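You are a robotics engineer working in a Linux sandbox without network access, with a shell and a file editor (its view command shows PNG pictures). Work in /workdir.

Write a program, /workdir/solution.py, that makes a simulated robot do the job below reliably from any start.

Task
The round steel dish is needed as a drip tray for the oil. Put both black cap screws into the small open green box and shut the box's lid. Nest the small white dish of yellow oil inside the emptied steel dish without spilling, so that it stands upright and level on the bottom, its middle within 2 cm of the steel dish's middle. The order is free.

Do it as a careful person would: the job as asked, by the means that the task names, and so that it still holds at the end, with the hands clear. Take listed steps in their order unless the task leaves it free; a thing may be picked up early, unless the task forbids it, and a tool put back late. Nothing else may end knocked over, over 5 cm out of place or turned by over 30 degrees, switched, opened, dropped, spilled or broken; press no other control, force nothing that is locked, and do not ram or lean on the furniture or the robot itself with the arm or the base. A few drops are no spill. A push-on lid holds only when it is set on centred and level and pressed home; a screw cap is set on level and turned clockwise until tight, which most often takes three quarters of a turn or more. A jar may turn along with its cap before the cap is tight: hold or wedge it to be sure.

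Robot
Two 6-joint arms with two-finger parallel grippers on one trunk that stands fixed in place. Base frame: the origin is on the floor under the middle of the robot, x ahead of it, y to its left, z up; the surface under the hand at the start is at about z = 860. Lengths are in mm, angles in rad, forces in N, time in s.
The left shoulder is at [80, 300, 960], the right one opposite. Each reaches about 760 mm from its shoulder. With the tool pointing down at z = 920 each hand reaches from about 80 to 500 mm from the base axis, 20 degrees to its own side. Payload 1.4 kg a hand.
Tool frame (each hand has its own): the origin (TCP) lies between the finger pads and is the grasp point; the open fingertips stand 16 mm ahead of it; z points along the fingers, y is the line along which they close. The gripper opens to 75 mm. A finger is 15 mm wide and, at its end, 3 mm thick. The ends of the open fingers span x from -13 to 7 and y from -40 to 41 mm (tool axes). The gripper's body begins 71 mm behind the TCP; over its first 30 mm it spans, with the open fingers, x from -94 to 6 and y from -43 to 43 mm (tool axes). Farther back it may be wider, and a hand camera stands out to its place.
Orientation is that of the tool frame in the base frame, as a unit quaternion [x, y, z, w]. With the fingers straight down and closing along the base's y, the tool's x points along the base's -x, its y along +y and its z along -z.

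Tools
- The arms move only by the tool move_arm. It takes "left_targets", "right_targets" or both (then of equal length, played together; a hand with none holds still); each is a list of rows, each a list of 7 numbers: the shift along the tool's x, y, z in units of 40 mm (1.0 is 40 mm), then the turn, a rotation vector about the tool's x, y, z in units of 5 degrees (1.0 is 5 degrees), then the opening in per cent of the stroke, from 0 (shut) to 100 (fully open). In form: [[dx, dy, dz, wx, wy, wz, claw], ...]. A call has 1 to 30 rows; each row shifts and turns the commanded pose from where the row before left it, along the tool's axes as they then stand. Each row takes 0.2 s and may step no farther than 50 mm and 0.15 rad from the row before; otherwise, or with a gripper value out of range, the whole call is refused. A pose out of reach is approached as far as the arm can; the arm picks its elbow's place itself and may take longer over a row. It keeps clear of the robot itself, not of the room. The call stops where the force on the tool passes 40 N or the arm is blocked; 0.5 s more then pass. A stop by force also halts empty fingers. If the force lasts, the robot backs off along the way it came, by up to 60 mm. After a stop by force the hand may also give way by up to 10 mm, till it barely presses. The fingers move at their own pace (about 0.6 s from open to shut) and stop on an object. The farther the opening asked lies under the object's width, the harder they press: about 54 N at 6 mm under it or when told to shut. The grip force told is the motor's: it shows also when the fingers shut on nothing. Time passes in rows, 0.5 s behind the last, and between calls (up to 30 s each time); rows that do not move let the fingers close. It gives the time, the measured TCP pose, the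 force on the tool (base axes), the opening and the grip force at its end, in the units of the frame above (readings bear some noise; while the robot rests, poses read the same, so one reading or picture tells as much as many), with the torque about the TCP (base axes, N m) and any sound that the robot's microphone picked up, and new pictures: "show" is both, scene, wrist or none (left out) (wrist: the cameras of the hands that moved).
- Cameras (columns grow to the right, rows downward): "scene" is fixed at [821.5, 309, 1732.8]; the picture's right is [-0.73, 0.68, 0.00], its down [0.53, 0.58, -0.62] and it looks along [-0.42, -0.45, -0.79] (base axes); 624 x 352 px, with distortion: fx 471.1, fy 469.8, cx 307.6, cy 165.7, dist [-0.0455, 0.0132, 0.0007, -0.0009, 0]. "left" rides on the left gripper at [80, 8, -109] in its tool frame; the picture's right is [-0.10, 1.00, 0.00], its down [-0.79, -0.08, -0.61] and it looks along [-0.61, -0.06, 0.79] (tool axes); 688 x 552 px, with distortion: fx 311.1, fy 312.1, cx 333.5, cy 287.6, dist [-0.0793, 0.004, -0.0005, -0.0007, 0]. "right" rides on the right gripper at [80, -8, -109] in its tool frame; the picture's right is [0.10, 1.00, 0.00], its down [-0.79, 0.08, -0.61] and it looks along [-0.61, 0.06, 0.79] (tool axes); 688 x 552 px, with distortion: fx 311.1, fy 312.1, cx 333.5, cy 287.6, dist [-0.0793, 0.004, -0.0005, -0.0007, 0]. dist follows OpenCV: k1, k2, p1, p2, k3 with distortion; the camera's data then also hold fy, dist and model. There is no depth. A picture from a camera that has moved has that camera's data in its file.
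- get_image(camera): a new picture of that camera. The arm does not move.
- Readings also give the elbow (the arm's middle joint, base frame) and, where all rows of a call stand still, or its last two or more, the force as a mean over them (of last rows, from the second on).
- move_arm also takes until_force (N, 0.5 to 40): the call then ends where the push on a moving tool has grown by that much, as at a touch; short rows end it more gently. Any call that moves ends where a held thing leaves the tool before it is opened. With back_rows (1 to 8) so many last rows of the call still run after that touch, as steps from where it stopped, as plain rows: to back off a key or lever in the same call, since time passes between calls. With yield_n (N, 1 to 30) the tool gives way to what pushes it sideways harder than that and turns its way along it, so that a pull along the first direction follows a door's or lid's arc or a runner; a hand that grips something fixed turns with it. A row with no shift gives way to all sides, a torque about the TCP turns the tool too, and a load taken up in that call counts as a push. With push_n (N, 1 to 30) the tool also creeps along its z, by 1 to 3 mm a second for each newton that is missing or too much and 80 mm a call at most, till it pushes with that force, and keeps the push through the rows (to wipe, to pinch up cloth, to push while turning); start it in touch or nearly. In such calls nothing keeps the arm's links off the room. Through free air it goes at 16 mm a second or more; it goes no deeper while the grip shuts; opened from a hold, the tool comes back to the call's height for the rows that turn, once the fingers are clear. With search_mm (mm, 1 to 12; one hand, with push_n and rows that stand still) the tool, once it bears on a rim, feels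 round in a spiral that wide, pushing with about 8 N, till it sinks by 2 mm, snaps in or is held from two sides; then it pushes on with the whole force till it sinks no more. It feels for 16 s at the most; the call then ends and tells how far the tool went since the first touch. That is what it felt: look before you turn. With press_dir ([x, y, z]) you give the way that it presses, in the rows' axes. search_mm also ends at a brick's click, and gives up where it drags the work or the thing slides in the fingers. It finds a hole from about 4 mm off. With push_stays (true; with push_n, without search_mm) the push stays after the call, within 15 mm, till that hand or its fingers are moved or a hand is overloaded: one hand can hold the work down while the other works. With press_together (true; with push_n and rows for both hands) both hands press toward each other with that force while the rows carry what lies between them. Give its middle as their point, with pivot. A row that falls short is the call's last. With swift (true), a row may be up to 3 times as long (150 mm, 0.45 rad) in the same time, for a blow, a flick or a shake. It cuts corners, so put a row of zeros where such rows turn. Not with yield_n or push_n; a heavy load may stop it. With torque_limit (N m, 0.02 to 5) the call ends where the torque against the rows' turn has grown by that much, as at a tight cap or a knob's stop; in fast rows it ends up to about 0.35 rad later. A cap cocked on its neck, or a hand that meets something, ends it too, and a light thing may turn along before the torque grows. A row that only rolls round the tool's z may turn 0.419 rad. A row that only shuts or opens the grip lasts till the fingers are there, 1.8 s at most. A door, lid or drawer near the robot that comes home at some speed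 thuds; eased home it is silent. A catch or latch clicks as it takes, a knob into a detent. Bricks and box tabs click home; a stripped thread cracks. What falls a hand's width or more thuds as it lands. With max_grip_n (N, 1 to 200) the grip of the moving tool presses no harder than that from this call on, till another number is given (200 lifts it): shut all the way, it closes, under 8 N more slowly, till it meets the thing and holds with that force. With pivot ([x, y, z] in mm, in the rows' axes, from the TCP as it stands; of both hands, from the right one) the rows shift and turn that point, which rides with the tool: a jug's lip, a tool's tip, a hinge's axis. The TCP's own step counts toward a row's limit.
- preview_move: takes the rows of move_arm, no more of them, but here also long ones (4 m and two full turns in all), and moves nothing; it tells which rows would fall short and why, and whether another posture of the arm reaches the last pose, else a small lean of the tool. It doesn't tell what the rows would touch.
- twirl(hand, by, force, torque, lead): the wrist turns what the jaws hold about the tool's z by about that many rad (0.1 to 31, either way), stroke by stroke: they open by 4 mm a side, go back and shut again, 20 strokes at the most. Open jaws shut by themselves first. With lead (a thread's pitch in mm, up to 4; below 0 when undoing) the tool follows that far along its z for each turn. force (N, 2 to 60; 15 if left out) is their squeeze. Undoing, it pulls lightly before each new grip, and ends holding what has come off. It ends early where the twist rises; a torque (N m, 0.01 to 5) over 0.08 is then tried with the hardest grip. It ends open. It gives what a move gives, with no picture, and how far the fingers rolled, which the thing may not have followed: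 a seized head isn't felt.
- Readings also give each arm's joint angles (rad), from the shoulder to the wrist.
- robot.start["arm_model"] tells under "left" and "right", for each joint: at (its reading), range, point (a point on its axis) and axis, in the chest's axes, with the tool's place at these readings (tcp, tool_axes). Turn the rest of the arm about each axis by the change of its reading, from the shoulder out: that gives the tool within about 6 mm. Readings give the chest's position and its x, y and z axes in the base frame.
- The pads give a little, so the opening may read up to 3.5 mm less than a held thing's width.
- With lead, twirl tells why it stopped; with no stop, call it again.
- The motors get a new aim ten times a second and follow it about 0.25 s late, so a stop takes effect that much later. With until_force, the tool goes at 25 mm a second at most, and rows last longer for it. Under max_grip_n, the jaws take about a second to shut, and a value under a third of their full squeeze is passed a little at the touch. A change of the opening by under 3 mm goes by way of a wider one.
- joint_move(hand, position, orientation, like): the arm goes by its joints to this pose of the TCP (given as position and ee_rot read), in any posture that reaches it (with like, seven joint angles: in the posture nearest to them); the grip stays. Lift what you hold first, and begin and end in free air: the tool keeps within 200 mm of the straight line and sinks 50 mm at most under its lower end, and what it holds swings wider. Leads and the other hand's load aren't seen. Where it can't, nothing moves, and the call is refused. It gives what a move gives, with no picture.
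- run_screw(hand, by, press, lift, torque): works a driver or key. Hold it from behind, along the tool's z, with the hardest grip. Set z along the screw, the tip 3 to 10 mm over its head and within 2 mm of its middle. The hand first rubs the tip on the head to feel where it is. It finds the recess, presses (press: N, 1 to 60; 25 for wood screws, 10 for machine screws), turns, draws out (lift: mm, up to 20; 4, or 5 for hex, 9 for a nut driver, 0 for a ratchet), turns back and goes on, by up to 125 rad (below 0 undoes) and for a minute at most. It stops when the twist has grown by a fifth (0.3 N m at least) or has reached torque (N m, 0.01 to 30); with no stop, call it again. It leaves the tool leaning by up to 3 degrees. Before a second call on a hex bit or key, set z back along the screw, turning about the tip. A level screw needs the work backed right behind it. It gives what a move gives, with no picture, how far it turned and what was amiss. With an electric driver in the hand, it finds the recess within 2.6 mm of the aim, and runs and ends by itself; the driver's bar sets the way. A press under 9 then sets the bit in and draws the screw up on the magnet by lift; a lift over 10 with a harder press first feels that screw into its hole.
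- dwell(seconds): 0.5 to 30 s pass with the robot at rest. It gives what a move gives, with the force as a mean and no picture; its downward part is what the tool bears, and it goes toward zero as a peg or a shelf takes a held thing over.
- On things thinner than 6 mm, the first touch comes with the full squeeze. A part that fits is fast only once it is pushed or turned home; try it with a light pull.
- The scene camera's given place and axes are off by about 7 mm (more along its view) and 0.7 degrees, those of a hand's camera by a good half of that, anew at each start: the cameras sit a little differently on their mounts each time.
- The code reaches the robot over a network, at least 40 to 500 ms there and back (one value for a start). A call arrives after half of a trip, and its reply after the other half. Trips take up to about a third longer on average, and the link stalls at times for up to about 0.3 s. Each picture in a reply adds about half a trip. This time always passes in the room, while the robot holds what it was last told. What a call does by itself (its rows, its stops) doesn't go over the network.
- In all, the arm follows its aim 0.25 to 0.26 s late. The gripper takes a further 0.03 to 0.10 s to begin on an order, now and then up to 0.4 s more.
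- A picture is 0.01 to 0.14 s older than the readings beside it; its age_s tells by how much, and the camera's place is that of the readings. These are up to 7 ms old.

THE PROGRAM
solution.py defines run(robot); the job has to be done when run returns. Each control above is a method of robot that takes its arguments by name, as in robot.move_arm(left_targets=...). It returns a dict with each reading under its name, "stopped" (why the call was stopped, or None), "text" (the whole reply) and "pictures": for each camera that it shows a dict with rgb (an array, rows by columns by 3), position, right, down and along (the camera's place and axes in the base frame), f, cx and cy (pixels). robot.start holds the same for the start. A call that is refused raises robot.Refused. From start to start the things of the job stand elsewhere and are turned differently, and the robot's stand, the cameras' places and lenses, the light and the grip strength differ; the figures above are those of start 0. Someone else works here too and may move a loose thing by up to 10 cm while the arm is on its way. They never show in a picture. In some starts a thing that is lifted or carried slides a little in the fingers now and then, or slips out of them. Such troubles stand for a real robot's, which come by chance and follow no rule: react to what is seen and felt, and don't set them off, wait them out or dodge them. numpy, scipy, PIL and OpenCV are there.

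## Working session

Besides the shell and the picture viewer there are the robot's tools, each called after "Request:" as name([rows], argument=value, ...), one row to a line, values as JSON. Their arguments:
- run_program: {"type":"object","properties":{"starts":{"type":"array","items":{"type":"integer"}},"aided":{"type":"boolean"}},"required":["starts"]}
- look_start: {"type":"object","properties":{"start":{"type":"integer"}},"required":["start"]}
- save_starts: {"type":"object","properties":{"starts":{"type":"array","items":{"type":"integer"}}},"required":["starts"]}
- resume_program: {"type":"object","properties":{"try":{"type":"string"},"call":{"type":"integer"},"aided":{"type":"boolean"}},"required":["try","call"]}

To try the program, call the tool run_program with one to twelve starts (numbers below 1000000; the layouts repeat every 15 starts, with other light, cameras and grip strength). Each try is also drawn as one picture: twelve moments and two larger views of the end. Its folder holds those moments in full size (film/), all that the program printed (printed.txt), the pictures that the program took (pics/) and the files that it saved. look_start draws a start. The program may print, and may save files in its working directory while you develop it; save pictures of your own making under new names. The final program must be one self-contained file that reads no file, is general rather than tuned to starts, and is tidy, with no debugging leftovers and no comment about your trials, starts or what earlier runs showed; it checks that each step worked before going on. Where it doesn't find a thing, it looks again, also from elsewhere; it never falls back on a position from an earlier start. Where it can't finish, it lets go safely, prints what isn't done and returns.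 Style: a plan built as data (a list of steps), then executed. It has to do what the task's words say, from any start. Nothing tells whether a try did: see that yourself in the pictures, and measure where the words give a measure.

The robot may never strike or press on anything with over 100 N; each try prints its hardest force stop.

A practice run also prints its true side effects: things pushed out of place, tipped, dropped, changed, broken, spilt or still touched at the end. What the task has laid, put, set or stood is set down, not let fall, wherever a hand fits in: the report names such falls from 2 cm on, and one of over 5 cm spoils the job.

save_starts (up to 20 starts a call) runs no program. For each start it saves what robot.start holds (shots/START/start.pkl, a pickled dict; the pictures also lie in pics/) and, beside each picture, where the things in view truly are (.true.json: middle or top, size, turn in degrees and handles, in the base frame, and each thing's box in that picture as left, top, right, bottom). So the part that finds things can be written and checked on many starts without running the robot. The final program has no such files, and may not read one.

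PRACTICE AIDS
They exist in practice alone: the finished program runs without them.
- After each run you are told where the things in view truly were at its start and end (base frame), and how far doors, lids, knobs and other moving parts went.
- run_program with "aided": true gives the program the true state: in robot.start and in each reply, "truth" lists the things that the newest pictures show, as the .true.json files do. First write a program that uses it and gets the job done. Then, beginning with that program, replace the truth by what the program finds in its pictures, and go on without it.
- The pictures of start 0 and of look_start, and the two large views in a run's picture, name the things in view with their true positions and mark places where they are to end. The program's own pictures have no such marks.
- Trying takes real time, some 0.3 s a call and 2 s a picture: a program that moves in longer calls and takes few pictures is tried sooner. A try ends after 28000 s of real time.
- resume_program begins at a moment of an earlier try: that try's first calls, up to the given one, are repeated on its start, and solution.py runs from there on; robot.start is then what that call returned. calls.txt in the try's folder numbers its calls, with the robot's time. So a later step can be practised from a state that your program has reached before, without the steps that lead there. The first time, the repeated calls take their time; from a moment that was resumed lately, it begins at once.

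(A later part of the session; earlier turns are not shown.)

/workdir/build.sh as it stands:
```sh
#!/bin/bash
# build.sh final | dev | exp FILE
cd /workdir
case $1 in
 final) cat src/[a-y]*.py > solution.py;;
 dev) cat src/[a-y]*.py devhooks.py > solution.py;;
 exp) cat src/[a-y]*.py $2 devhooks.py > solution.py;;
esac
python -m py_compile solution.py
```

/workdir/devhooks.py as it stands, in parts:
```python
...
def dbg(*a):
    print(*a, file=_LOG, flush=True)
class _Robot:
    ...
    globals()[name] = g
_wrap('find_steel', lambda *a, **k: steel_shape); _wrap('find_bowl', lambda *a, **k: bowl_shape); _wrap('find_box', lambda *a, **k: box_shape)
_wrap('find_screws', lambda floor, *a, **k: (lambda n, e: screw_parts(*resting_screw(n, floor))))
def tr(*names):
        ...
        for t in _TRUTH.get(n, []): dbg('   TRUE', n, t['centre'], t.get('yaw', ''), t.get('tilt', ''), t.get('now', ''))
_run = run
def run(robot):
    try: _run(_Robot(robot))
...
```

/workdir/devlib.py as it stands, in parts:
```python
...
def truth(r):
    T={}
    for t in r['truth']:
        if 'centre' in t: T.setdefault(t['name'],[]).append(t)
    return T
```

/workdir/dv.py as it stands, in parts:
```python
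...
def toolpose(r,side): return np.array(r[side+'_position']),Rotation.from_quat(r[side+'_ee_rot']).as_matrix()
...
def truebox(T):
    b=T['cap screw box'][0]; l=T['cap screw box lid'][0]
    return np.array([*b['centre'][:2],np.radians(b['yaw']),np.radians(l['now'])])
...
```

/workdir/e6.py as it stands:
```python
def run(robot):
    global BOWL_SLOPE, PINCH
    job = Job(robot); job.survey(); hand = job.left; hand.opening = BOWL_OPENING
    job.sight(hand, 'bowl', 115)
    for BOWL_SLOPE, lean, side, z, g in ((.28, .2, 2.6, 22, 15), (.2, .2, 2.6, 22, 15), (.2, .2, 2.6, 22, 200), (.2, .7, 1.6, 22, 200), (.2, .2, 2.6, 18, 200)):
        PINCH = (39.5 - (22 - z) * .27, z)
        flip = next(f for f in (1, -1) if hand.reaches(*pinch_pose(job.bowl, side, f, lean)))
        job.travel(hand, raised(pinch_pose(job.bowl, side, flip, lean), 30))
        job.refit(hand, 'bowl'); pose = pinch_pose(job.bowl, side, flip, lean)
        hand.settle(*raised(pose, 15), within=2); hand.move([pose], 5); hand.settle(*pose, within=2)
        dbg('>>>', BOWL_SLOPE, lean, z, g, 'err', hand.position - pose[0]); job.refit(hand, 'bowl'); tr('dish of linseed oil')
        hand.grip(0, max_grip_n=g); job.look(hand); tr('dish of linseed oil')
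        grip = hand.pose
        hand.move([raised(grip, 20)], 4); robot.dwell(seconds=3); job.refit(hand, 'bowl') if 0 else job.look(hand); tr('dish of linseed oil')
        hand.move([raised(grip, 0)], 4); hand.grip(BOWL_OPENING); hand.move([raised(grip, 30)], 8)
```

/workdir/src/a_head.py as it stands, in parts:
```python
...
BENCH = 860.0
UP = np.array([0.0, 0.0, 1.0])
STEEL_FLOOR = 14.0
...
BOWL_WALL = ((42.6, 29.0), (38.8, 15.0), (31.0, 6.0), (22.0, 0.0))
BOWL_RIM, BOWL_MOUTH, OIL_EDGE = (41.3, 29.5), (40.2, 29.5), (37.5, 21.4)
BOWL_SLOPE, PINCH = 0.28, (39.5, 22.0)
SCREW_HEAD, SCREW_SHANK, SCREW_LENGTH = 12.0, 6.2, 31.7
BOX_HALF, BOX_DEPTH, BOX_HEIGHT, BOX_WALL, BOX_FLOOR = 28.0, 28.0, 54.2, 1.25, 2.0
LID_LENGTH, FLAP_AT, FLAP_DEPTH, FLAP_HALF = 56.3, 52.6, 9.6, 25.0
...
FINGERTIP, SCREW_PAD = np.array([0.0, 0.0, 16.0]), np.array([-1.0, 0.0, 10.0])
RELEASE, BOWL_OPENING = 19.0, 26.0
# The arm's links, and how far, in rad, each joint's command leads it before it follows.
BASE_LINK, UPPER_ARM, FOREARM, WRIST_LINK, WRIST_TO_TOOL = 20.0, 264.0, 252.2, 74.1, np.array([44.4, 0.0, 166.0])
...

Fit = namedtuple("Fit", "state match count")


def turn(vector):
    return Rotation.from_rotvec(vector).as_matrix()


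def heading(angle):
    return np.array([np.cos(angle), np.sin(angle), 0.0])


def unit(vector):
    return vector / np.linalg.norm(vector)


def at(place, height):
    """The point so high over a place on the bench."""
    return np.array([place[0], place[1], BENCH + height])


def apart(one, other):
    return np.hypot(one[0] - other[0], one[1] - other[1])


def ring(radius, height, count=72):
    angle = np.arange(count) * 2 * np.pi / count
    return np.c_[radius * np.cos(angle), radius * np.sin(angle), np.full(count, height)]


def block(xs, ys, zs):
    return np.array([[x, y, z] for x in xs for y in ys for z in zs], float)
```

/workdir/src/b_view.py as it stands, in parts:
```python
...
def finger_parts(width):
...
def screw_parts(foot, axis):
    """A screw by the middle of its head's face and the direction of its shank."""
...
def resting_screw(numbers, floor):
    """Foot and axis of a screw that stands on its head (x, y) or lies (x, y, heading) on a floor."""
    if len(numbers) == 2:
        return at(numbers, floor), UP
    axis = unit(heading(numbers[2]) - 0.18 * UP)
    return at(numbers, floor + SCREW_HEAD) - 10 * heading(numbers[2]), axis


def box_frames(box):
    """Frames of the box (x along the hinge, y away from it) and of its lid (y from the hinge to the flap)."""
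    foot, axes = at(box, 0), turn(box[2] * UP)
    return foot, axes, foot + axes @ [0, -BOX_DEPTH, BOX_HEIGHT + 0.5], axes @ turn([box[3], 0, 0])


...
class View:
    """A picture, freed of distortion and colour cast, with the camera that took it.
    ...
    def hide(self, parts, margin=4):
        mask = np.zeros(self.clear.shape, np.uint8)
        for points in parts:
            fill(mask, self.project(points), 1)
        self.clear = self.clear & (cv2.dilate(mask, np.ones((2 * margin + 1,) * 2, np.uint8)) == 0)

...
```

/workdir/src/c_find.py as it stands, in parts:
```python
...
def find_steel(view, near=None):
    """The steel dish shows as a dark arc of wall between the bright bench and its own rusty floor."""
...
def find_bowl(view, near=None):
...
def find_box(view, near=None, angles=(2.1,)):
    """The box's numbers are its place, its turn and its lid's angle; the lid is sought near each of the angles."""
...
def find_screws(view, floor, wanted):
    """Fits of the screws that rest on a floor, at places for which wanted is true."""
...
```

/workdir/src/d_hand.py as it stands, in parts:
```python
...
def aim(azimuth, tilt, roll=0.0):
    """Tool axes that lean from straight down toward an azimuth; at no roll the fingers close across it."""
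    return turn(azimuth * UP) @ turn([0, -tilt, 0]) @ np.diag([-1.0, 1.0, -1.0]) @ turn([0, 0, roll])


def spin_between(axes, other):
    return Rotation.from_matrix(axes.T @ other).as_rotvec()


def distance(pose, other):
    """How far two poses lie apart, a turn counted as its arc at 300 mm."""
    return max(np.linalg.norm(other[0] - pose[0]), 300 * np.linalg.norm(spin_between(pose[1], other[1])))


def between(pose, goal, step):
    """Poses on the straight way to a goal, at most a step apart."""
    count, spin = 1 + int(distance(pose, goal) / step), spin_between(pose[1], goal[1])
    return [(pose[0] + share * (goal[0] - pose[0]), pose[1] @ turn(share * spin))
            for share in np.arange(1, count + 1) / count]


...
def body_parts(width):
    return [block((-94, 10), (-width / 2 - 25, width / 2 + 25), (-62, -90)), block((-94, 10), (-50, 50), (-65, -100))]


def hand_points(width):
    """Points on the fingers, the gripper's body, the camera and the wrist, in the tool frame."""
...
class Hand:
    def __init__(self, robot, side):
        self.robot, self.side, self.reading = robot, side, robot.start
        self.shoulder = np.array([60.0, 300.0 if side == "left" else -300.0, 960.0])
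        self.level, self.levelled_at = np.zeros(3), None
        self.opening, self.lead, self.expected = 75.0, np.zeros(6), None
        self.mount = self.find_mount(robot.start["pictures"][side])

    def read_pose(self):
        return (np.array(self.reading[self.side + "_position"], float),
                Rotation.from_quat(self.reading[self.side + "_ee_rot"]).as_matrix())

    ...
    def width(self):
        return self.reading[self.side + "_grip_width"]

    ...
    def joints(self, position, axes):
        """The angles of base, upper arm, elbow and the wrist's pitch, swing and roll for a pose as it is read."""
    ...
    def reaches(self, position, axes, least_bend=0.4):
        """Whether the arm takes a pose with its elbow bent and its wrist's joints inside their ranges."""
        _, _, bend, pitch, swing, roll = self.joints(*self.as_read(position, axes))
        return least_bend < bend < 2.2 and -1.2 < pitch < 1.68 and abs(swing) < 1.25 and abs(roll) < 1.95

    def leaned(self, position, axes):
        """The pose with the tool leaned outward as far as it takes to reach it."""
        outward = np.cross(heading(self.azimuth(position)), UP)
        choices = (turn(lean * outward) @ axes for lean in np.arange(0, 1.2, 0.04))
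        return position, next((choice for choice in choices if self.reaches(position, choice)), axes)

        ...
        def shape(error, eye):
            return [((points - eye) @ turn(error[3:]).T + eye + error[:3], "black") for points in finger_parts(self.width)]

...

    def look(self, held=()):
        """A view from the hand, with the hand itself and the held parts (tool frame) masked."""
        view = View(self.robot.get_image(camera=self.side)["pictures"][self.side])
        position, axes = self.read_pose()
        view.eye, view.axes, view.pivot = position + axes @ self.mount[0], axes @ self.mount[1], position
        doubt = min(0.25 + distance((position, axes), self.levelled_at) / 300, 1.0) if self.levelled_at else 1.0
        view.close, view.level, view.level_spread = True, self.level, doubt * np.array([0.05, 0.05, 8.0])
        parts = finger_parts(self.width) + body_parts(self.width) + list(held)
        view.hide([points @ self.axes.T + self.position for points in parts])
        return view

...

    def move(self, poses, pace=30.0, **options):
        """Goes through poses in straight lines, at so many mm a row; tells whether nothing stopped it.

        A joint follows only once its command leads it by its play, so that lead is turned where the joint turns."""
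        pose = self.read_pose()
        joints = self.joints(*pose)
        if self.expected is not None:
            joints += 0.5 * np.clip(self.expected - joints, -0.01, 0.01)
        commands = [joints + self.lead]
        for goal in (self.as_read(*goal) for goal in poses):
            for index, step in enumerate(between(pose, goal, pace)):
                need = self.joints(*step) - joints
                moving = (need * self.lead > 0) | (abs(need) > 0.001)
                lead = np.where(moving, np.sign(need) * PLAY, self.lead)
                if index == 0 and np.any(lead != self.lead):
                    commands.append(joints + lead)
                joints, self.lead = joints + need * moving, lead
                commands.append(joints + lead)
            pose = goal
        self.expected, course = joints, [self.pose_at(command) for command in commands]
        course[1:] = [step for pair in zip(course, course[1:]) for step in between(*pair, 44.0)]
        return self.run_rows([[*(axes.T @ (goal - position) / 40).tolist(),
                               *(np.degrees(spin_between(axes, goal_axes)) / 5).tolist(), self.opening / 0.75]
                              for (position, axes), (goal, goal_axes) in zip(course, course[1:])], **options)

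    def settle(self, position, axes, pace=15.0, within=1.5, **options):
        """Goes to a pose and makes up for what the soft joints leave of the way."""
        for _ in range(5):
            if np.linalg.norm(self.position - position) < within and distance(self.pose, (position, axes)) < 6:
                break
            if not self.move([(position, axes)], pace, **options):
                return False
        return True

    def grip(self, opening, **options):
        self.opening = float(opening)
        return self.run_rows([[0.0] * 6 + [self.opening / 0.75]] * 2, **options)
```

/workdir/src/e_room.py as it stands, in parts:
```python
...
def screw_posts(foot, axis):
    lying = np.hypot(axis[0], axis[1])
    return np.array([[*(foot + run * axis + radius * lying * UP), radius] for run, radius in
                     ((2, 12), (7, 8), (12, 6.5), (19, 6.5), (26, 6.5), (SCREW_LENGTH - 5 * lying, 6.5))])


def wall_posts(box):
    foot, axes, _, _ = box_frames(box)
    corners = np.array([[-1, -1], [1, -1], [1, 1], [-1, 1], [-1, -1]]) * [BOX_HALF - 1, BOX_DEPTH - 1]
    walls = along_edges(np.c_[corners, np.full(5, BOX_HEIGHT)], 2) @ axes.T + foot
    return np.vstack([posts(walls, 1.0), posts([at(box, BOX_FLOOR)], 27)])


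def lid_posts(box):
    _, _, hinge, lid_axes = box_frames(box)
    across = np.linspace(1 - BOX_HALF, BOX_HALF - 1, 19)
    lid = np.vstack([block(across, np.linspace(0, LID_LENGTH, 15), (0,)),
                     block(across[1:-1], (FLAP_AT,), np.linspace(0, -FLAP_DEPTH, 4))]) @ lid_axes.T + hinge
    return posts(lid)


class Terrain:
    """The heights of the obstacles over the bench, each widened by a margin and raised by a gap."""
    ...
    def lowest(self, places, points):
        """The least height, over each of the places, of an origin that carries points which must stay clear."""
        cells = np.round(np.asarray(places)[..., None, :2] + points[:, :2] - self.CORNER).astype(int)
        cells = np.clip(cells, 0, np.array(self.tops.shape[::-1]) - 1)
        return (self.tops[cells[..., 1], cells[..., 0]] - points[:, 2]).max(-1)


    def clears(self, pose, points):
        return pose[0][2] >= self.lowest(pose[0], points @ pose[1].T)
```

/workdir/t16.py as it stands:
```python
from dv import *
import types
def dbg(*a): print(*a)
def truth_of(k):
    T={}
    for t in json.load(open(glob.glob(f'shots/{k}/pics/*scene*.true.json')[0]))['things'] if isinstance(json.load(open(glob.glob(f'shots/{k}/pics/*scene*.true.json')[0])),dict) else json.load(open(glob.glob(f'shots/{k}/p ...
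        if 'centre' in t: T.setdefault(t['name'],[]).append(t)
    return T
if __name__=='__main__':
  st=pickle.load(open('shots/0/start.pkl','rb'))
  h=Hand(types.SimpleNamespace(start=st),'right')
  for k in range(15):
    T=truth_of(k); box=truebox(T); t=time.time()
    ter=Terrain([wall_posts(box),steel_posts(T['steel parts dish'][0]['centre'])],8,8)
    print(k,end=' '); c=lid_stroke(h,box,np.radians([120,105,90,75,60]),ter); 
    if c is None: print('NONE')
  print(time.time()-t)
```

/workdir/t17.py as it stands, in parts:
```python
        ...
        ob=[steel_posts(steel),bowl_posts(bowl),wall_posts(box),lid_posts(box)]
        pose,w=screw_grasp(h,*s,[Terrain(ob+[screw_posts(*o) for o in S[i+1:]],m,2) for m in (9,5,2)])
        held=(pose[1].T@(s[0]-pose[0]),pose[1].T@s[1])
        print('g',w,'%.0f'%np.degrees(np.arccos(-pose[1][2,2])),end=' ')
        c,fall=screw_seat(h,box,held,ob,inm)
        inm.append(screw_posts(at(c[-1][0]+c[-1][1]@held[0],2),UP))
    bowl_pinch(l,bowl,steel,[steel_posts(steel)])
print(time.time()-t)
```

```bash
cd /workdir && cat > src/f_ways.py <<'EOF'


# ---------------------------------------------------------------- choosing how to touch the things
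# A course is a list of poses; in the first of them the hand hovers and takes its last look.

def raised(pose, height):
    return pose[0] + height * UP, pose[1]


def tool_choices(hand, position, swings, rolls, least_tilt=0.15, more=(0.0,)):
    """Tool axes for each swing off the arm's own direction and each roll, tilted as little as reaches a position."""
    for swing, roll in product(swings, rolls):
        azimuth = hand.azimuth(position) + swing
        tilts = (tilt for tilt in np.arange(least_tilt, 1.35, 0.05) if hand.reaches(position, aim(azimuth, tilt, roll)))
        for least in islice(tilts, 1):
            yield from (aim(azimuth, least + extra, roll) for extra in more)


def screw_points(foot, axis):
    return np.vstack([points[::2] for points, _ in screw_parts(foot, axis)] + [foot])


def screw_grasp(hand, foot, axis, obstacles):
    """Course and opening that take a screw across its shank or, where it lies, also from end to end."""
    terrains, options = [Terrain(obstacles, margin, 2) for margin in (9, 5, 2)], []
    ways = [(foot + 27 * axis, None, 36)] if axis[2] > 0.9 else [
        (foot + 19 * axis, np.cross(UP, axis), 32), (foot + 16 * axis - 2 * UP, axis, 54)]
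    for rank, (point, closing, widest) in enumerate(ways):
        for axes in tool_choices(hand, point + 50 * UP, np.linspace(-0.9, 0.9, 13), (0, -1.57, 1.57), 0.3):
            askew = abs(axes[2, 1]) if closing is None else np.linalg.norm(np.cross(axes[:, 1], closing))
            pose = point - axes @ SCREW_PAD, axes
            for opening in (widest, widest - 9) if askew < 0.45 and hand.reaches(*pose) else ():
                lifts = [terrain.lowest(pose[0], hand_points(opening) @ axes.T) - pose[0][2] for terrain in terrains]
                cost = 3 * askew + 0.5 * rank + 0.3 * sum(lift > 5 for lift in lifts) + 0.05 * (widest - opening)
                cost += np.arccos(-axes[2, 2]) + 0.5 * abs(hand.joints(*pose)[4])
                if lifts[-1] < 5:
                    options.append((cost, raised(pose, max(lifts[-1], 0)), opening))
    if not options:
        raise Miss("the fingers find no room at the screw")
    _, pose, hand.opening = min(options, key=lambda option: option[0])
    return [raised(pose, 42), pose]


def screw_seat(hand, box, held, obstacles, inmates):
    """The course of a held screw in through the middle of the box and down at a side, leaving room for the next."""
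    foot, box_axes, _, _ = box_frames(box)
    spots = block(np.arange(-12, 13, 3), np.arange(-12, 13, 3), (0,)) @ box_axes.T + foot
    for_hand, fingers = Terrain(obstacles + inmates, 3.5, 2), hand_points(hand.width + RELEASE)
    for_screw = Terrain([wall_posts(box), lid_posts(box)] + inmates, 1, 1)
    ways, costs = [], []
    for axes in tool_choices(hand, at(box, 95), np.linspace(-1.2, 1.2, 17), np.linspace(-1.5, 1.5, 7), more=(0, 0.15, 0.3)):
        screw = screw_points(*held) @ axes.T
        places = spots - (screw.min(0) + screw.max(0)) / 2
        heights = np.maximum(for_hand.lowest(places, fingers @ axes.T), for_screw.lowest(places, screw))
        falls = heights + screw[:, 2].min() - BENCH - BOX_FLOOR
        ways.append((axes, places, heights, falls))
        costs.append(np.maximum(falls, 4) + 10 * np.hypot(*(axes @ held[1])[:2]) + 4 * abs(hand.joints(foot, axes)[4]))
    if not ways:
        raise Miss("the box is out of reach")
    best, gaps = np.min(costs, 0), np.linalg.norm(spots[:, None] - spots, axis=-1)
    if inmates:
        spot = np.argmin(best - 0.1 * apart(spots.T, inmates[0][0]))
    else:
        pair = np.unravel_index(np.argmin(np.where(gaps > 27, best[:, None] + best - 0.3 * gaps, np.inf)), gaps.shape)
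        spot = max(pair, key=lambda index: apart(spots[index], hand.shoulder))
    axes, places, heights, falls = ways[np.argmin(np.array(costs)[:, spot])]
    if falls[spot] > 46:
        raise Miss("the screw cannot be brought low enough into the box")
    door = min(np.flatnonzero(gaps[spot] < 13), key=lambda index: max(falls[index], 42) + apart(spots[index], foot))
    rim = heights[spot] - falls[spot] + BOX_HEIGHT - BOX_FLOOR
    inside = max(rim - 10, heights[door], heights[spot])
    steps = [(door, max(rim + 16, inside + 10)), (door, inside), (spot, inside), (spot, heights[spot])]
    return [(np.r_[places[index, :2], height], axes) for index, height in steps]


def over_lid(points, spots):
    """How far over each spot of the lid an origin stands when the points it carries touch the lid, in its axes."""
    places = spots[..., None, :] + points[:, :2] - [0, LID_LENGTH / 2]
    over = np.all(abs(places) < [BOX_HALF, LID_LENGTH / 2], -1)
    return np.where(over, 0.5 - points[:, 2], -999.0).max(-1)


def lid_stroke(hand, box, end, obstacles):
    """The course on which the shut fingers come in behind the lid and push it, as squarely as they can, to an angle."""
    hinge, lids = box_frames(box)[2], [box_frames([*box[:3], angle])[3] for angle in np.linspace(box[3], end, 6)]
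    spots = np.stack(np.meshgrid(np.arange(-30, 31, 5.0), np.arange(20, 56, 5.0), indexing="ij"), -1)
    points, middle = hand_points(0) - FINGERTIP, hinge + lids[0] @ [0, 42, 10]
    options = []
    for axes in tool_choices(hand, middle, np.linspace(-1.2, 1.2, 9), np.linspace(-1.6, 1.6, 5), more=(0, 0.15, 0.3)):
        heights = np.array([over_lid(points @ axes.T @ lid, spots) for lid in lids])
        slope = (maximum_filter(heights, (1, 3, 3)) - minimum_filter(heights, (1, 3, 3))).max(0) / 10
        costs = np.hypot(1, slope) * 42 / np.minimum(spots[..., 1], 42) + abs(spots[..., 0]) / 80 + spots[..., 1] / 100
        costs += 0.3 * np.linalg.norm(spin_between(axes, aim(hand.azimuth(middle), 0.3)))
        for index in np.argsort(costs[1:-1, 1:-1], None)[:6]:
            i, j = np.add(np.unravel_index(index, costs[1:-1, 1:-1].shape), 1)
            if -10 < heights[:, i, j].min() and heights[:, i, j].max() < 45:
                options.append((costs[i, j], axes, spots[i, j], heights[:, i, j]))
    around, walls = Terrain(obstacles, 12, 15), Terrain([wall_posts(box)], 4, 4)
    for _, axes, spot, heights in sorted(options, key=lambda option: option[0]):
        tips = [hinge + lid @ [*spot, height] for lid, height in zip(lids, heights)]
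        behind = tips[0] + 14 * lids[0][:, 2]
        course = [(tip - axes @ FINGERTIP, axes) for tip in [behind - 40 * axes[:, 2], behind] + tips]
        if all(hand.reaches(*pose) and around.clears(pose, hand_points(0))
               and walls.clears(raised(pose, 20 * (end < 0)), hand_points(0)) for pose in course):
            return course
    raise Miss("the fingers find no way behind the lid")


def pinch_pose(foot, side, flip, lean):
    """The fingers lie along the bowl's wall on one of its sides and lean toward their straight edge."""
    inward = turn(side * UP) @ [-np.cos(BOWL_SLOPE), 0, np.sin(BOWL_SLOPE)]
    down = turn(side * UP) @ [-np.sin(BOWL_SLOPE), 0, -np.cos(BOWL_SLOPE)]
    axes = np.c_[np.cross(flip * inward, down), flip * inward, down] @ turn([0, -lean, 0])
    return foot + PINCH[0] * heading(side) + PINCH[1] * UP - axes @ (FINGERTIP - [0, 0, 2 * lean]), axes


def bowl_pinch(hand, foot, steel, obstacles):
    """The course that pinches the bowl's wall above the oil, so that the bowl can stay level up to the steel dish."""
    terrain, options = Terrain(obstacles, 6, 6), []
    for side, flip, lean in product(np.arange(36) * np.pi / 18, (-1, 1), np.linspace(0.1, 1.0, 10)):
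        pose = pinch_pose(foot, side, flip, lean)
        spots = (foot, at(foot, CARRY), at(steel, CARRY), at(steel, STEEL_FLOOR))
        if all(hand.reaches(pose[0] + spot - foot, pose[1], 0.5) for spot in spots):
            if terrain.clears(pose, hand_points(BOWL_OPENING)):
                options.append((abs(lean - 0.25) + 0.1 * abs(hand.joints(*pose)[4]), pose))
    if not options:
        raise Miss("the bowl cannot be taken so that it stays level")
    pose = min(options, key=lambda option: option[0])[1]
    return [raised(pose, 30), pose]
EOF
cat > src/g_job.py <<'EOF'


# ---------------------------------------------------------------- the job

class Job:
    """What is known of the things, and the steps that work on them. A step that does not work out raises Miss."""

    def __init__(self, robot):
        self.robot, self.left, self.right = robot, Hand(robot, "left"), Hand(robot, "right")
        self.steel = self.bowl = self.box = None
        self.screw, self.other_screws, self.stowed, self.fallen_at = None, [], [], None

    # ---- getting about

    def obstacles(self, *but):
        known = {"steel": (self.steel, steel_posts), "bowl": (self.bowl, bowl_posts),
                 "box": (self.box, wall_posts), "lid": (self.box, lid_posts)}
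        return [shape(numbers) for name, (numbers, shape) in known.items() if numbers is not None and name not in but]

    def travel(self, hand, goal):
        """Goes to a pose, as high on the way as it takes to pass over everything."""
        start = hand.pose
        if distance(start, goal) < 15:
            return hand.settle(goal, 3)
        points = np.vstack([hand_points(max(hand.opening, hand.width)), *hand.load_parts()])
        terrain = Terrain(self.obstacles(), 18, 18)
        top = max(terrain.lowest(position, points @ axes.T) for position, axes in between(start, goal, 12))
        up, down = (raised(pose, max(top - pose[0][2], 0)) for pose in (start, goal))
        way = between(start, up, 35) + between(up, down, 70) + between(down, goal, 35)[:-1]
        hand.move([hand.leaned(*pose) for pose in way] + [goal], 36)

    def close_in(self, hand, place, plan, look_again):
        """Hovers at the start of a planned course till its thing is seen to stay in its place; gives the course."""
        course = plan()
        for _ in range(6):
            self.travel(hand, course[0])
            before, place = place, look_again()
            shift = np.r_[place[:2] - before[:2], 0]
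            course = [(position + shift, axes) for position, axes in course] if apart(place, before) < 12 else plan()
            if apart(place, before) < 4:
                self.travel(hand, course[0])
                return course
        raise Miss("the thing does not stay in its place")

    # ---- looking

    def views(self, hand, place):
        """Views of a place from straight on, then from either side."""
        for back, aside, height in ((45, 0, 135), (80, 0.7, 170), (80, -0.7, 170)):
            azimuth = hand.azimuth(place) + aside
            pose = hand.leaned(at(place, height) - back * heading(azimuth), aim(azimuth, 0.4))
            least = Terrain(self.obstacles(), 18, 25).lowest(pose[0], hand_points(hand.width) @ pose[1].T)
            self.travel(hand, hand.leaned(*raised(pose, max(least - pose[0][2], 0))))
            yield hand.look()

    def sweep(self, hand):
        """Views of all the bench that a hand reaches."""
        for azimuth in (0.0, 0.45, -0.45, 0.85, -0.85):
            yield next(self.views(hand, hand.shoulder + 560 * heading(azimuth)))

    def floor_at(self, place):
        return STEEL_FLOOR if self.steel is not None and place is not None and apart(place, self.steel) < 70 else 0.0

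    def spot(self, view, name, near, hand=None):
        """Seeks a thing in a view; where it is found, notes its numbers and the level of the hand that looked."""
        floor = np.array([0, 0, self.floor_at(near) if name == "bowl" else 0])
        view.level = view.level - floor
        if name == "box":
            fit = find_box(view, near, LID_ANGLES if near is None else (self.box[3],))
            fit = fit or near is not None and find_box(view, near, LID_ANGLES)
        else:
            fit = find_bowl(view, near) if name == "bowl" else find_steel(view, near)
        view.level = view.level + floor
        if fit:
            setattr(self, name, fit.state[3:])
        if fit and hand:
            hand.adopt(view, fit.state[:3] + floor)
        return bool(fit)

    def scene(self):
        return View(self.robot.get_image(camera="scene")["pictures"]["scene"])

    def sight(self, hand, name):
        """Finds a thing round its last place, else where the scene camera sees it, else anywhere; gives the view."""
        for lead in ("last place", "scene"):
            if self.spot(self.scene(), name, None) if lead == "scene" else getattr(self, name) is not None:
                for view in self.views(hand, getattr(self, name)):
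                    if self.spot(view, name, getattr(self, name), hand):
                        return view
        for view in self.sweep(hand):
            if self.spot(view, name, None, hand):
                return view
        raise Miss(f"the {NAMES[name]} is not to be seen")

    def resight(self, hand, name):
        """A thing's numbers from a look where the hand is, else from above."""
        if not self.spot(hand.look(), name, getattr(self, name), hand):
            self.sight(hand, name)
        return getattr(self, name)

    def spot_screw(self, view, near, within):
        """Notes the screws outside the box that a view shows round a place, and takes the nearest as the next one."""
        view.level_spread, found = np.minimum(view.level_spread, [0.01, 0.01, 2.5]), []
        for floor in (STEEL_FLOOR, 0.0):
            def wanted(place):
                return self.floor_at(place) == floor and apart(place, near) < within and apart(place, self.box) > 37
            found += [(resting_screw(fit.state[3:], floor), fit) for fit in find_screws(view, floor, wanted)]
        if found:
            found.sort(key=lambda item: apart(item[0][0], near))
            self.screw, *self.other_screws = [screw for screw, _ in found]
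            self.right.adopt(view, found[0][1].state[:3])
        return bool(found)

    def seek_screw(self, near, within):
        """Whether a screw is seen round a place from any side; the nearer big thing tells the hand's level."""
        name = min(("steel", "box"), key=lambda name: apart(getattr(self, name), near))
        for view in self.views(self.right, near):
            self.spot(view, name, getattr(self, name), self.right)
            if self.spot_screw(view, near, within):
                return True
        return False

    def resight_screw(self):
        hand, near, view = self.right, self.screw[0], self.right.look()
        if self.floor_at(near):
            self.spot(view, "steel", self.steel, hand)
        if not (self.spot_screw(view, near, 25) or self.seek_screw(near, 130)):
            raise Miss("the screw is gone from its place")
        return self.screw[0]

    # ---- the steps

    def survey(self):
        """Lifts the hands and finds the three big things."""
        for hand in (self.left, self.right):
            hand.move([hand.leaned(*raised(hand.pose, max(BENCH + 140 - hand.position[2], 0)))], 40)
        view = self.scene()
        missing = [name for name in NAMES if not self.spot(view, name, None)]
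        for name in missing:
            hand = self.left if name == "bowl" else self.right
            self.sight(hand, name)
            self.park(hand.side)

    def stow_screw(self, count):
        """Brings the number of screws in the box up to a count."""
        hand = self.right
        while len(self.stowed) < count:
            if hand.load is None and self.find_loose_screw():
                self.pick_screw()
            if hand.load:
                self.seat_screw()

    def find_loose_screw(self):
        """Finds a screw that is still out; tells False if the one that fell can only be in the box."""
        hand = self.right
        hand.opening = 36.0
        if self.fallen_at is not None:
            if self.seek_screw(self.fallen_at, 140 if self.floor_at(self.fallen_at) == 0 else 200):
                return True
            in_box, self.fallen_at = apart(self.fallen_at, self.box) < 60, None
            if in_box:
                self.stowed.append(np.array([0, 0, -15.0]))
                return False
        view = self.sight(hand, "steel")
        near_side = self.steel - 5 * heading(hand.azimuth(self.steel))[:2]
        if self.spot_screw(view, near_side, 75) or self.seek_screw(self.steel, 180):
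            return True
        if any(self.spot_screw(view, hand.position, 220) for view in self.sweep(hand)):
            return True
        raise Miss("no loose screw is to be seen")

    def pick_screw(self):
        hand = self.right

        def plan():
            return screw_grasp(hand, *self.screw, self.obstacles() + [screw_posts(*other) for other in self.other_screws])

        hover, pose = self.close_in(hand, self.screw[0], plan, self.resight_screw)
        self.fallen_at = self.screw[0]
        hand.move([raised(pose, 12)], 10)
        hand.move([pose], 6)
        if hand.position[2] > pose[0][2] + 7:
            raise Miss("a finger came down on something")
        hand.settle(pose, 3)
        hand.grip(0)
        foot, axis = hand.axes.T @ (self.screw[0] - hand.position), hand.axes.T @ self.screw[1]
        lengthwise = abs(axis[1]) > 0.7
        if abs(hand.width - (SCREW_LENGTH - 1 if lengthwise else 2 * SCREW_SHANK - 1)) > 4:
            raise Miss("the fingers did not get the screw")
        middle, axis = (foot + 16 * axis) * [1, 0, 1], unit(axis * ([0, 1, 0] if lengthwise else [1, 0, 1]))
        hand.take("screw", middle - 16 * axis, axis)
        hand.move([raised(hand.pose, 20)], 8)

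    def seat_screw(self):
        hand = self.right

        def plan():
            foot, axes, _, _ = box_frames(self.box)
            inmates = [screw_posts(foot + axes @ spot, UP) for spot in self.stowed]
            return screw_seat(hand, self.box, hand.load[1:3], self.obstacles(), inmates)

        self.sight(hand, "box")
        if self.box[3] < 1.3:
            raise Miss("the box is not open")
        hover, door, *inside = self.close_in(hand, self.box, plan, lambda: self.resight(hand, "box"))
        hand.move([door], 8)
        if hand.position[2] > door[0][2] + 8:
            raise Miss("the screw came down on the box's rim")
        hand.move(inside, 6)
        hand.settle(inside[-1], 3, 2)
        foot, axes, _, _ = box_frames(self.box)
        spot = (hand.position + hand.axes @ hand.load.foot - foot) @ axes
        hand.release(hand.width + RELEASE)
        hand.move([inside[0], door, hover], 10)
        self.fallen_at = foot
        if self.spot_screw(self.sight(hand, "box"), foot, 90):
            raise Miss("the screw did not stay in the box")
        self.stowed.append(np.r_[spot[:2], BOX_FLOOR])
        self.fallen_at = None

    def shut_lid(self):
        """Pushes the lid over in one stroke and home in another, harder each time that it is seen not to be shut."""
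        hand, clicked = self.right, False
        self.sight(hand, "box")
        hand.grip(0)
        for stroke in range(5):
            end = 0.75 if self.box[3] > 1.25 else -0.2 - 0.04 * stroke

            def plan():
                return lid_stroke(hand, self.box, end, self.obstacles("box", "lid"))

            course = self.close_in(hand, self.box, plan, lambda: self.resight(hand, "box"))
            hand.move(course[1:2], 12)
            hand.move(course[2:], 6)
            clicked = clicked or "click" in hand.reading["text"]
            self.box[3] = end + 0.14 if end > 0 else 0.0
            hand.move([raised(course[-1], 25)], 12)
            self.sight(hand, "box")
            if self.box[3] < (0.12 if clicked else 0.04) and end < 0:
                return
        raise Miss("the lid does not go home")

    def nest_bowl(self):
        hand = self.left
        if hand.load is None:
            self.pick_bowl()
        self.seat_bowl()
        self.check_bowl()

    def pick_bowl(self):
        hand = self.left
        hand.opening = BOWL_OPENING
        self.sight(hand, "steel")
        self.sight(hand, "bowl")

        def foot():
            return at(self.bowl, self.floor_at(self.bowl))

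        def plan():
            return bowl_pinch(hand, foot(), self.steel, self.obstacles("bowl"))

        hover, pose = self.close_in(hand, self.bowl, plan, lambda: self.resight(hand, "bowl"))
        hand.move([raised(pose, 13)], 6)
        hand.settle(raised(pose, 13), 3, 2)
        hand.move([pose], 4)
        hand.settle(pose, 2, 3)
        hand.grip(0)
        if not 1.2 < hand.width < 9:
            raise Miss("the fingers did not get the bowl's wall")
        hand.take("bowl", hand.axes.T @ (foot() - hand.position), hand.axes.T @ UP)

    def over(self, place, height):
        """The left hand's pose that holds the bowl level, so high over a place."""
        axes = self.left.load.taken_at[1]
        return at(place, height) - axes @ self.left.load.foot, axes

    def seat_bowl(self):
        hand = self.left
        start = hand.position + hand.axes @ hand.load.foot
        hand.move([self.over(start, CARRY)], 7)
        for _ in range(5):
            before = self.steel
            hand.move([self.over(before, CARRY)], 12)
            if not self.spot(hand.look(), "steel", before, hand):
                hand.move([self.over(before + 70 * heading(hand.azimuth(before) + 2.4)[:2], CARRY)], 12)
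                if not self.spot(hand.look(), "steel", before, hand):
                    raise Miss("the steel dish is not to be seen under the bowl")
            if apart(before, self.steel) < 12:
                break
        hand.settle(self.over(self.steel, CARRY), 4, 2)
        hand.move([self.over(self.steel, STEEL_FLOOR + 10)], 7)
        hand.move([self.over(self.steel, STEEL_FLOOR)], 3)
        self.bowl = self.steel.copy()
        hand.release(BOWL_OPENING)
        hand.move([raised(hand.pose, 40)], 8)

    def check_bowl(self):
        view = self.sight(self.left, "steel")
        view.level_spread = np.array([0.015, 0.015, 2.0])
        if not self.spot(view, "bowl", self.steel):
            raise Miss("the bowl is not seen standing in the steel dish")
        if apart(self.bowl, self.steel) > 15:
            raise Miss("the bowl stands off the steel dish's middle")

    def park(self, side):
        hand = getattr(self, side)
        self.travel(hand, hand.leaned(hand.shoulder + [330, 0, 50], aim(0, 0.3)))

    # ---- after a miss

    def regroup(self):
        """Notes where a thing has fallen, and frees and lifts a hand that is down among the things."""
        for hand in (self.left, self.right):
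            if hand.load and not hand.holds():
                place = hand.position + hand.axes @ hand.load.foot
                if hand.load.name == "bowl":
                    self.bowl = place[:2]
                else:
                    self.fallen_at = place
                hand.load = None
            if hand.load is None and hand.position[2] < BENCH + 90:
                hand.grip(max(hand.width + RELEASE, hand.opening))
                hand.move([raised(hand.pose, 30)], 10)

    def let_go(self):
        """Puts what is still held back where it was taken, and draws both hands back."""
        for hand in (self.left, self.right):
            if hand.load:
                above = raised(hand.load.taken_at, CARRY)
                hand.move([raised(hand.pose, max(above[0][2] - hand.position[2], 0))], 8)
                self.travel(hand, above) if hand.load.name == "screw" else hand.move([above], 12)
                hand.move([hand.load.taken_at], 6)
                hand.release(hand.width + 20)
            self.park(hand.side)


EOF
cat > src/h_run.py <<'EOF'
# Each step: what it brings about, how, and which earlier step it needs.
Step = namedtuple("Step", "goal action arguments needs")
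PLAN = [
    Step("find the things", Job.survey, (), None),
    Step("first screw into the box", Job.stow_screw, (1,), "find the things"),
    Step("second screw into the box", Job.stow_screw, (2,), "first screw into the box"),
    Step("shut the box's lid", Job.shut_lid, (), "second screw into the box"),
    Step("right hand clear", Job.park, ("right",), None),
    Step("nest the bowl of oil in the steel dish", Job.nest_bowl, (), "second screw into the box"),
    Step("left hand clear", Job.park, ("left",), None),
]
TRIES = 6


def attempt(job, action, *arguments):
    """Runs an action; tells whether it worked."""
    try:
        action(job, *arguments)
        return True
    except (Miss, job.robot.Refused) as trouble:
        print(f"{action.__name__}: {trouble}")
        return False


def carry_out(job, step):
    for _ in range(TRIES):
        if attempt(job, step.action, *step.arguments):
            return True
        attempt(job, Job.regroup)
    attempt(job, Job.let_go)
    return False


def run(robot):
    job, done = Job(robot), {None}
    for step in PLAN:
        if step.needs in done and carry_out(job, step):
            done.add(step.goal)
    undone = [step.goal for step in PLAN if step.goal not in done]
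    print("Not done: " + "; ".join(undone) if undone else "The job is done.")
EOF
python - <<'EOF'
s=open('/workdir/src/a_head.py').read()
s=s.replace("RELEASE, BOWL_OPENING = 19.0, 26.0\n","RELEASE, BOWL_OPENING, CARRY = 8.0, 26.0, 66.0\n").replace("0.28, (39.5, 22.0)","0.28, (39.4, 21.5)")
s=s.replace('''Fit = namedtuple("Fit", "state match count")
''','''NAMES = {"steel": "steel dish", "bowl": "bowl of oil", "box": "green box"}
LID_ANGLES = (2.1, 2.6, 1.4, 0.7, 0.0)

Fit = namedtuple("Fit", "state match count")
Load = namedtuple("Load", "name foot axis taken_at")


class Miss(Exception):
    """Something did not work out this time."""
''')
open('/workdir/src/a_head.py','w').write(s)
s=open('/workdir/src/d_hand.py').read()
a=s.index("    def look(self"); b=s.index("    def move(self")
s=s[:a]+'''    def load_parts(self):
        """The convex parts of what is held, in the tool frame."""
        if self.load is None:
            return []
        if self.load.name == "screw":
            return [points for points, _ in screw_parts(self.load.foot, self.load.axis)]
        return [np.vstack([ring(*circle, 24) for circle in BOWL_WALL]) @ self.load.taken_at[1] + self.load.foot]

    def look(self):
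        """A view from the hand, with the hand itself and its load masked."""
        view = View(self.robot.get_image(camera=self.side)["pictures"][self.side])
        position, axes = self.read_pose()
        view.eye, view.axes, view.pivot = position + axes @ self.mount[0], axes @ self.mount[1], position
        doubt = min(0.25 + distance((position, axes), self.levelled_at) / 300, 1.0) if self.levelled_at else 1.0
        view.close, view.level, view.level_spread = True, self.level, doubt * np.array([0.05, 0.05, 8.0])
        parts = finger_parts(self.width) + body_parts(self.width) + self.load_parts()
        view.hide([points @ self.axes.T + self.position for points in parts])
        return view

    def adopt(self, view, level):
        """Takes over the level that a fit found in a view."""
        self.level = view.level = level
        self.levelled_at = self.read_pose()

    def holds(self):
        return self.width > (1.2 if self.load.name == "bowl" else 6)

    def run_rows(self, rows):
        for first in range(0, len(rows), 30):
            self.reading = self.robot.move_arm(**{self.side + "_targets": rows[first:first + 30]})
            if self.load and not self.holds():
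                raise Miss(f"the {self.load.name} slipped out of the fingers")
            if self.reading["stopped"]:
                raise Miss(f"the {self.side} arm was stopped: {self.reading['stopped']}")

'''+s[b:]
s=s.replace("def move(self, poses, pace=30.0, **options):","def move(self, poses, pace):").replace("at so many mm a row; tells whether nothing stopped it.","at so many mm a row.")
a=s.index("        return self.run_rows([[*(axes.T")
s=s[:a]+'''        self.run_rows([[*(axes.T @ (goal - position) / 40).tolist(),
                        *(np.degrees(spin_between(axes, goal_axes)) / 5).tolist(), self.opening / 0.75]
                       for (position, axes), (goal, goal_axes) in zip(course, course[1:])])

    def settle(self, pose, within, tries=4):
        """Goes to a pose nearby and makes up for what the soft joints leave of the way."""
        for _ in range(tries):
            if np.linalg.norm(self.position - pose[0]) > within or distance(self.pose, pose) > 8:
                self.move([pose], 10)

    def grip(self, opening):
        self.opening = float(min(opening, 75))
        self.run_rows([[0.0] * 6 + [self.opening / 0.75]] * 2)

    def take(self, name, foot, axis):
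        """Notes what the fingers have got, by its foot and axis in the tool frame."""
        self.load = Load(name, foot, axis, self.pose)

    def release(self, opening):
        self.load = None
        self.grip(opening)
'''
s=s.replace("self.opening, self.lead, self.expected = 75.0, np.zeros(6), None","self.lead, self.expected = np.zeros(6), None\n        self.opening, self.load = 75.0, None")
open('/workdir/src/d_hand.py','w').write(s)
s=open('/workdir/devhooks.py').read()
s=s.replace("_run = run\n",'''def _short(x): return np.array2string(np.asarray(x), precision=1)
def _plan(name):
    f = globals()[name]
    def g(hand, *a, **k):
        c = f(hand, *a, **k); p, R = c[-1]
        extra = ''
        if name == 'screw_seat': extra = 'fall %.1f' % (p[2] + (screw_points(*a[1]) @ R.T)[:, 2].min() - 862)
        dbg(' ', name, _short(p), 'tilt %.0f' % np.degrees(np.arccos(-R[2, 2])), 'q', _short(np.degrees(hand.joints(p, R)).round()), 'open', hand.opening, extra)
        return c
    globals()[name] = g
for _n in ('screw_grasp', 'screw_seat', 'lid_stroke', 'bowl_pinch'): _plan(_n)
_LAST = {}
_note = _Robot.note
def _note2(s, reply):
    T = _note(s, reply)
    for n in ('cap screw', 'cap screw box', 'cap screw box lid', 'dish of linseed oil', 'steel parts dish'):
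        now = [(t['centre'], t.get('yaw', ''), t.get('tilt', ''), t.get('now', '')) for t in T.get(n, [])]
        for x in now:
            if x not in _LAST.get(n, []): dbg('   TRUE', n, *x)
        if now: _LAST[n] = (_LAST.get(n, []) + now)[-6:]
    return T
_Robot.note = _note2
def _say(name):
    f = getattr(Job, name)
    def g(self, *a):
        dbg('=====', name, *a); return f(self, *a)
    g.__name__ = name; setattr(Job, name, g)
for _n in ('find_loose_screw', 'pick_screw', 'seat_screw', 'pick_bowl', 'seat_bowl', 'check_bowl', 'regroup'): _say(_n)
_print = print
def print(*a, **k):
    _print(*a, **k)
    if not k: _print('!!!!!', *a, file=_LOG, flush=True)
_run = run
''')
open('/workdir/devhooks.py','w').write(s)
EOF
./build.sh dev
cat > mock.py <<'EOF'
"""Offline smoke test of the job's logic and planners: ideal arm, finders answer from the truth."""
from t16 import *
import dv, traceback
G=dv.__dict__
st=pickle.load(open('shots/0/start.pkl','rb'))
class Refused(Exception): pass
class R:
    Refused=Refused
    def __init__(s,k):
        s.start=st; s.P={n:list(toolpose(st,n)) for n in('left','right')}; s.w={'left':75,'right':75}; s.t=0
        T=truth_of(k); s.box=truebox(T); s.steel=np.array(T['steel parts dish'][0]['centre'][:2]); s.bowl=np.array(T['dish of linseed oil'][0]['centre'][:2]); s.screws=[np.array(x['centre'][:2]) for x in T['cap screw']]; s.n=0
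    def get_image(s,camera): s.n+=1; return {'pictures':{camera:st['pictures'][camera]}}
    def move_arm(s,**k):
        (n,rows),=k.items(); n=n[:-8]; p,A=s.P[n]; s.t+=.2*len(rows)+.7
        for r in rows:
            assert np.linalg.norm(r[:3])*40<50 and np.radians(np.linalg.norm(r[3:6])*5)<.15 and 0<=r[6]<=100,r
            p=p+A@np.array(r[:3])*40; A=A@turn(np.radians(np.array(r[3:6])*5))
        s.P[n]=[p,A]; w=rows[-1][6]*.75
        if w==0 and s.w[n]>12:
            near=[x for x in s.screws if apart(x,p)<25 and p[2]<930]
            if near and n=='right': s.screws=[x for x in s.screws if x is not near[0]]; w=11
            if n=='left': w=3; s.bowl=s.steel
        elif w==0: w=s.w[n]
        s.w[n]=w; out={'stopped':None,'text':'click'}
        for m in s.P: out.update({m+'_position':s.P[m][0]-[0,0,0],m+'_ee_rot':Rotation.from_matrix(s.P[m][1]).as_quat(),m+'_grip_width':s.w[m]})
        return out
G['PLAY']=np.zeros(6)+1e-5
def test(k,edit=None):
    r=R(k); F=lambda v,x:Fit(np.r_[v.level,x],1,99)
    if edit: edit(r)
    G['find_steel']=lambda v,near=None:F(v,r.steel); G['find_bowl']=lambda v,near=None:F(v,r.bowl)
    G['find_box']=lambda v,near=None,angles=():F(v,r.box if near is None else np.r_[r.box[:3],angles[0]])
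    G['find_screws']=lambda v,floor,wanted:[F(v,x) for x in r.screws if wanted(x)]
    t=time.time(); G['run'](r); print(k,'t %.0f pics %d cpu %.0f'%(r.t,r.n,time.time()-t))
def _plan(name):
    f=G[name]
    def g(hand,*a):
        c=f(hand,*a); p,A=c[-1]; print(name[-5:],'%.0f'%np.degrees(np.arccos(-A[2,2])),('f%.0f'%(p[2]+(screw_points(*a[1])@A.T)[:,2].min()-862)) if name=='screw_seat' else '',end='| '); return c
    G[name]=g
for n in ('screw_grasp','screw_seat','lid_stroke','bowl_pinch'): _plan(n)
if __name__=='__main__':
    for k in map(int,sys.argv[1:]) if sys.argv[1:] else range(15): test(k)
EOF
python mock.py 2>&1 | tail -40
```

```text
grasp 29 | _seat 17 f1| grasp 34 | _seat 34 f1| troke 32 | troke 20 | pinch 23 | The job is done.
0 t 124 pics 21 cpu 7
grasp 34 | _seat 29 f1| grasp 37 | _seat 26 f3| troke 26 | troke 17 | pinch 43 | The job is done.
1 t 121 pics 21 cpu 7
grasp 34 | _seat 32 f6| grasp 37 | _seat 43 f9| troke 77 | troke 43 | pinch 43 | The job is done.
2 t 124 pics 21 cpu 8
grasp 23 | _seat 17 f3| grasp 29 | _seat 20 f4| troke 57 | troke 29 | pinch 28 | The job is done.
3 t 126 pics 21 cpu 6
grasp 37 | _seat 49 f11| grasp 43 | _seat 49 f24| shut_lid: the fingers find no way behind the lid
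shut_lid: the fingers find no way behind the lid
shut_lid: the fingers find no way behind the lid
shut_lid: the fingers find no way behind the lid
shut_lid: the fingers find no way behind the lid
shut_lid: the fingers find no way behind the lid
pinch 32 | Not done: shut the box's lid
4 t 99 pics 22 cpu 9
grasp 34 | _seat 26 f1| grasp 37 | _seat 23 f6| troke 32 | troke 23 | pinch 43 | The job is done.
5 t 122 pics 21 cpu 6
grasp 20 | _seat 46 f14| grasp 23 | _seat 46 f19| troke 57 | troke 46 | pinch 38 | The job is done.
6 t 117 pics 21 cpu 6
grasp 20 | _seat 17 f1| grasp 23 | _seat 11 f3| troke 32 | troke 20 | pinch 38 | The job is done.
7 t 122 pics 21 cpu 5
grasp 34 | _seat 37 f3| grasp 37 | _seat 32 f10| troke 37 | troke 29 | pinch 43 | The job is done.
8 t 122 pics 21 cpu 6
grasp 29 | _seat 66 f40| grasp 34 | _seat 60 f36| troke 57 | troke 52 | pinch 48 | The job is done.
9 t 122 pics 21 cpu 6
grasp 34 | _seat 26 f3| grasp 37 | _seat 20 f4| troke 69 | troke 32 | pinch 43 | The job is done.
10 t 127 pics 21 cpu 6
grasp 17 | _seat 11 f1| grasp 20 | _seat 20 f6| troke 29 | troke 29 | pinch 20 | The job is done.
11 t 125 pics 21 cpu 6
grasp 54 | _seat 26 f1| grasp 60 | _seat 26 f5| troke 37 | troke 20 | pinch 38 | The job is done.
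12 t 123 pics 21 cpu 6
grasp 34 | _seat 32 f11| grasp 37 | _seat 32 f10| troke 57 | troke 40 | pinch 43 | The job is done.
13 t 126 pics 21 cpu 7
grasp 17 | _seat 29 f1| grasp 20 | _seat 23 f8| troke 29 | troke 23 | pinch 23 | The job is done.
14 t 121 pics 21 cpu 9
```

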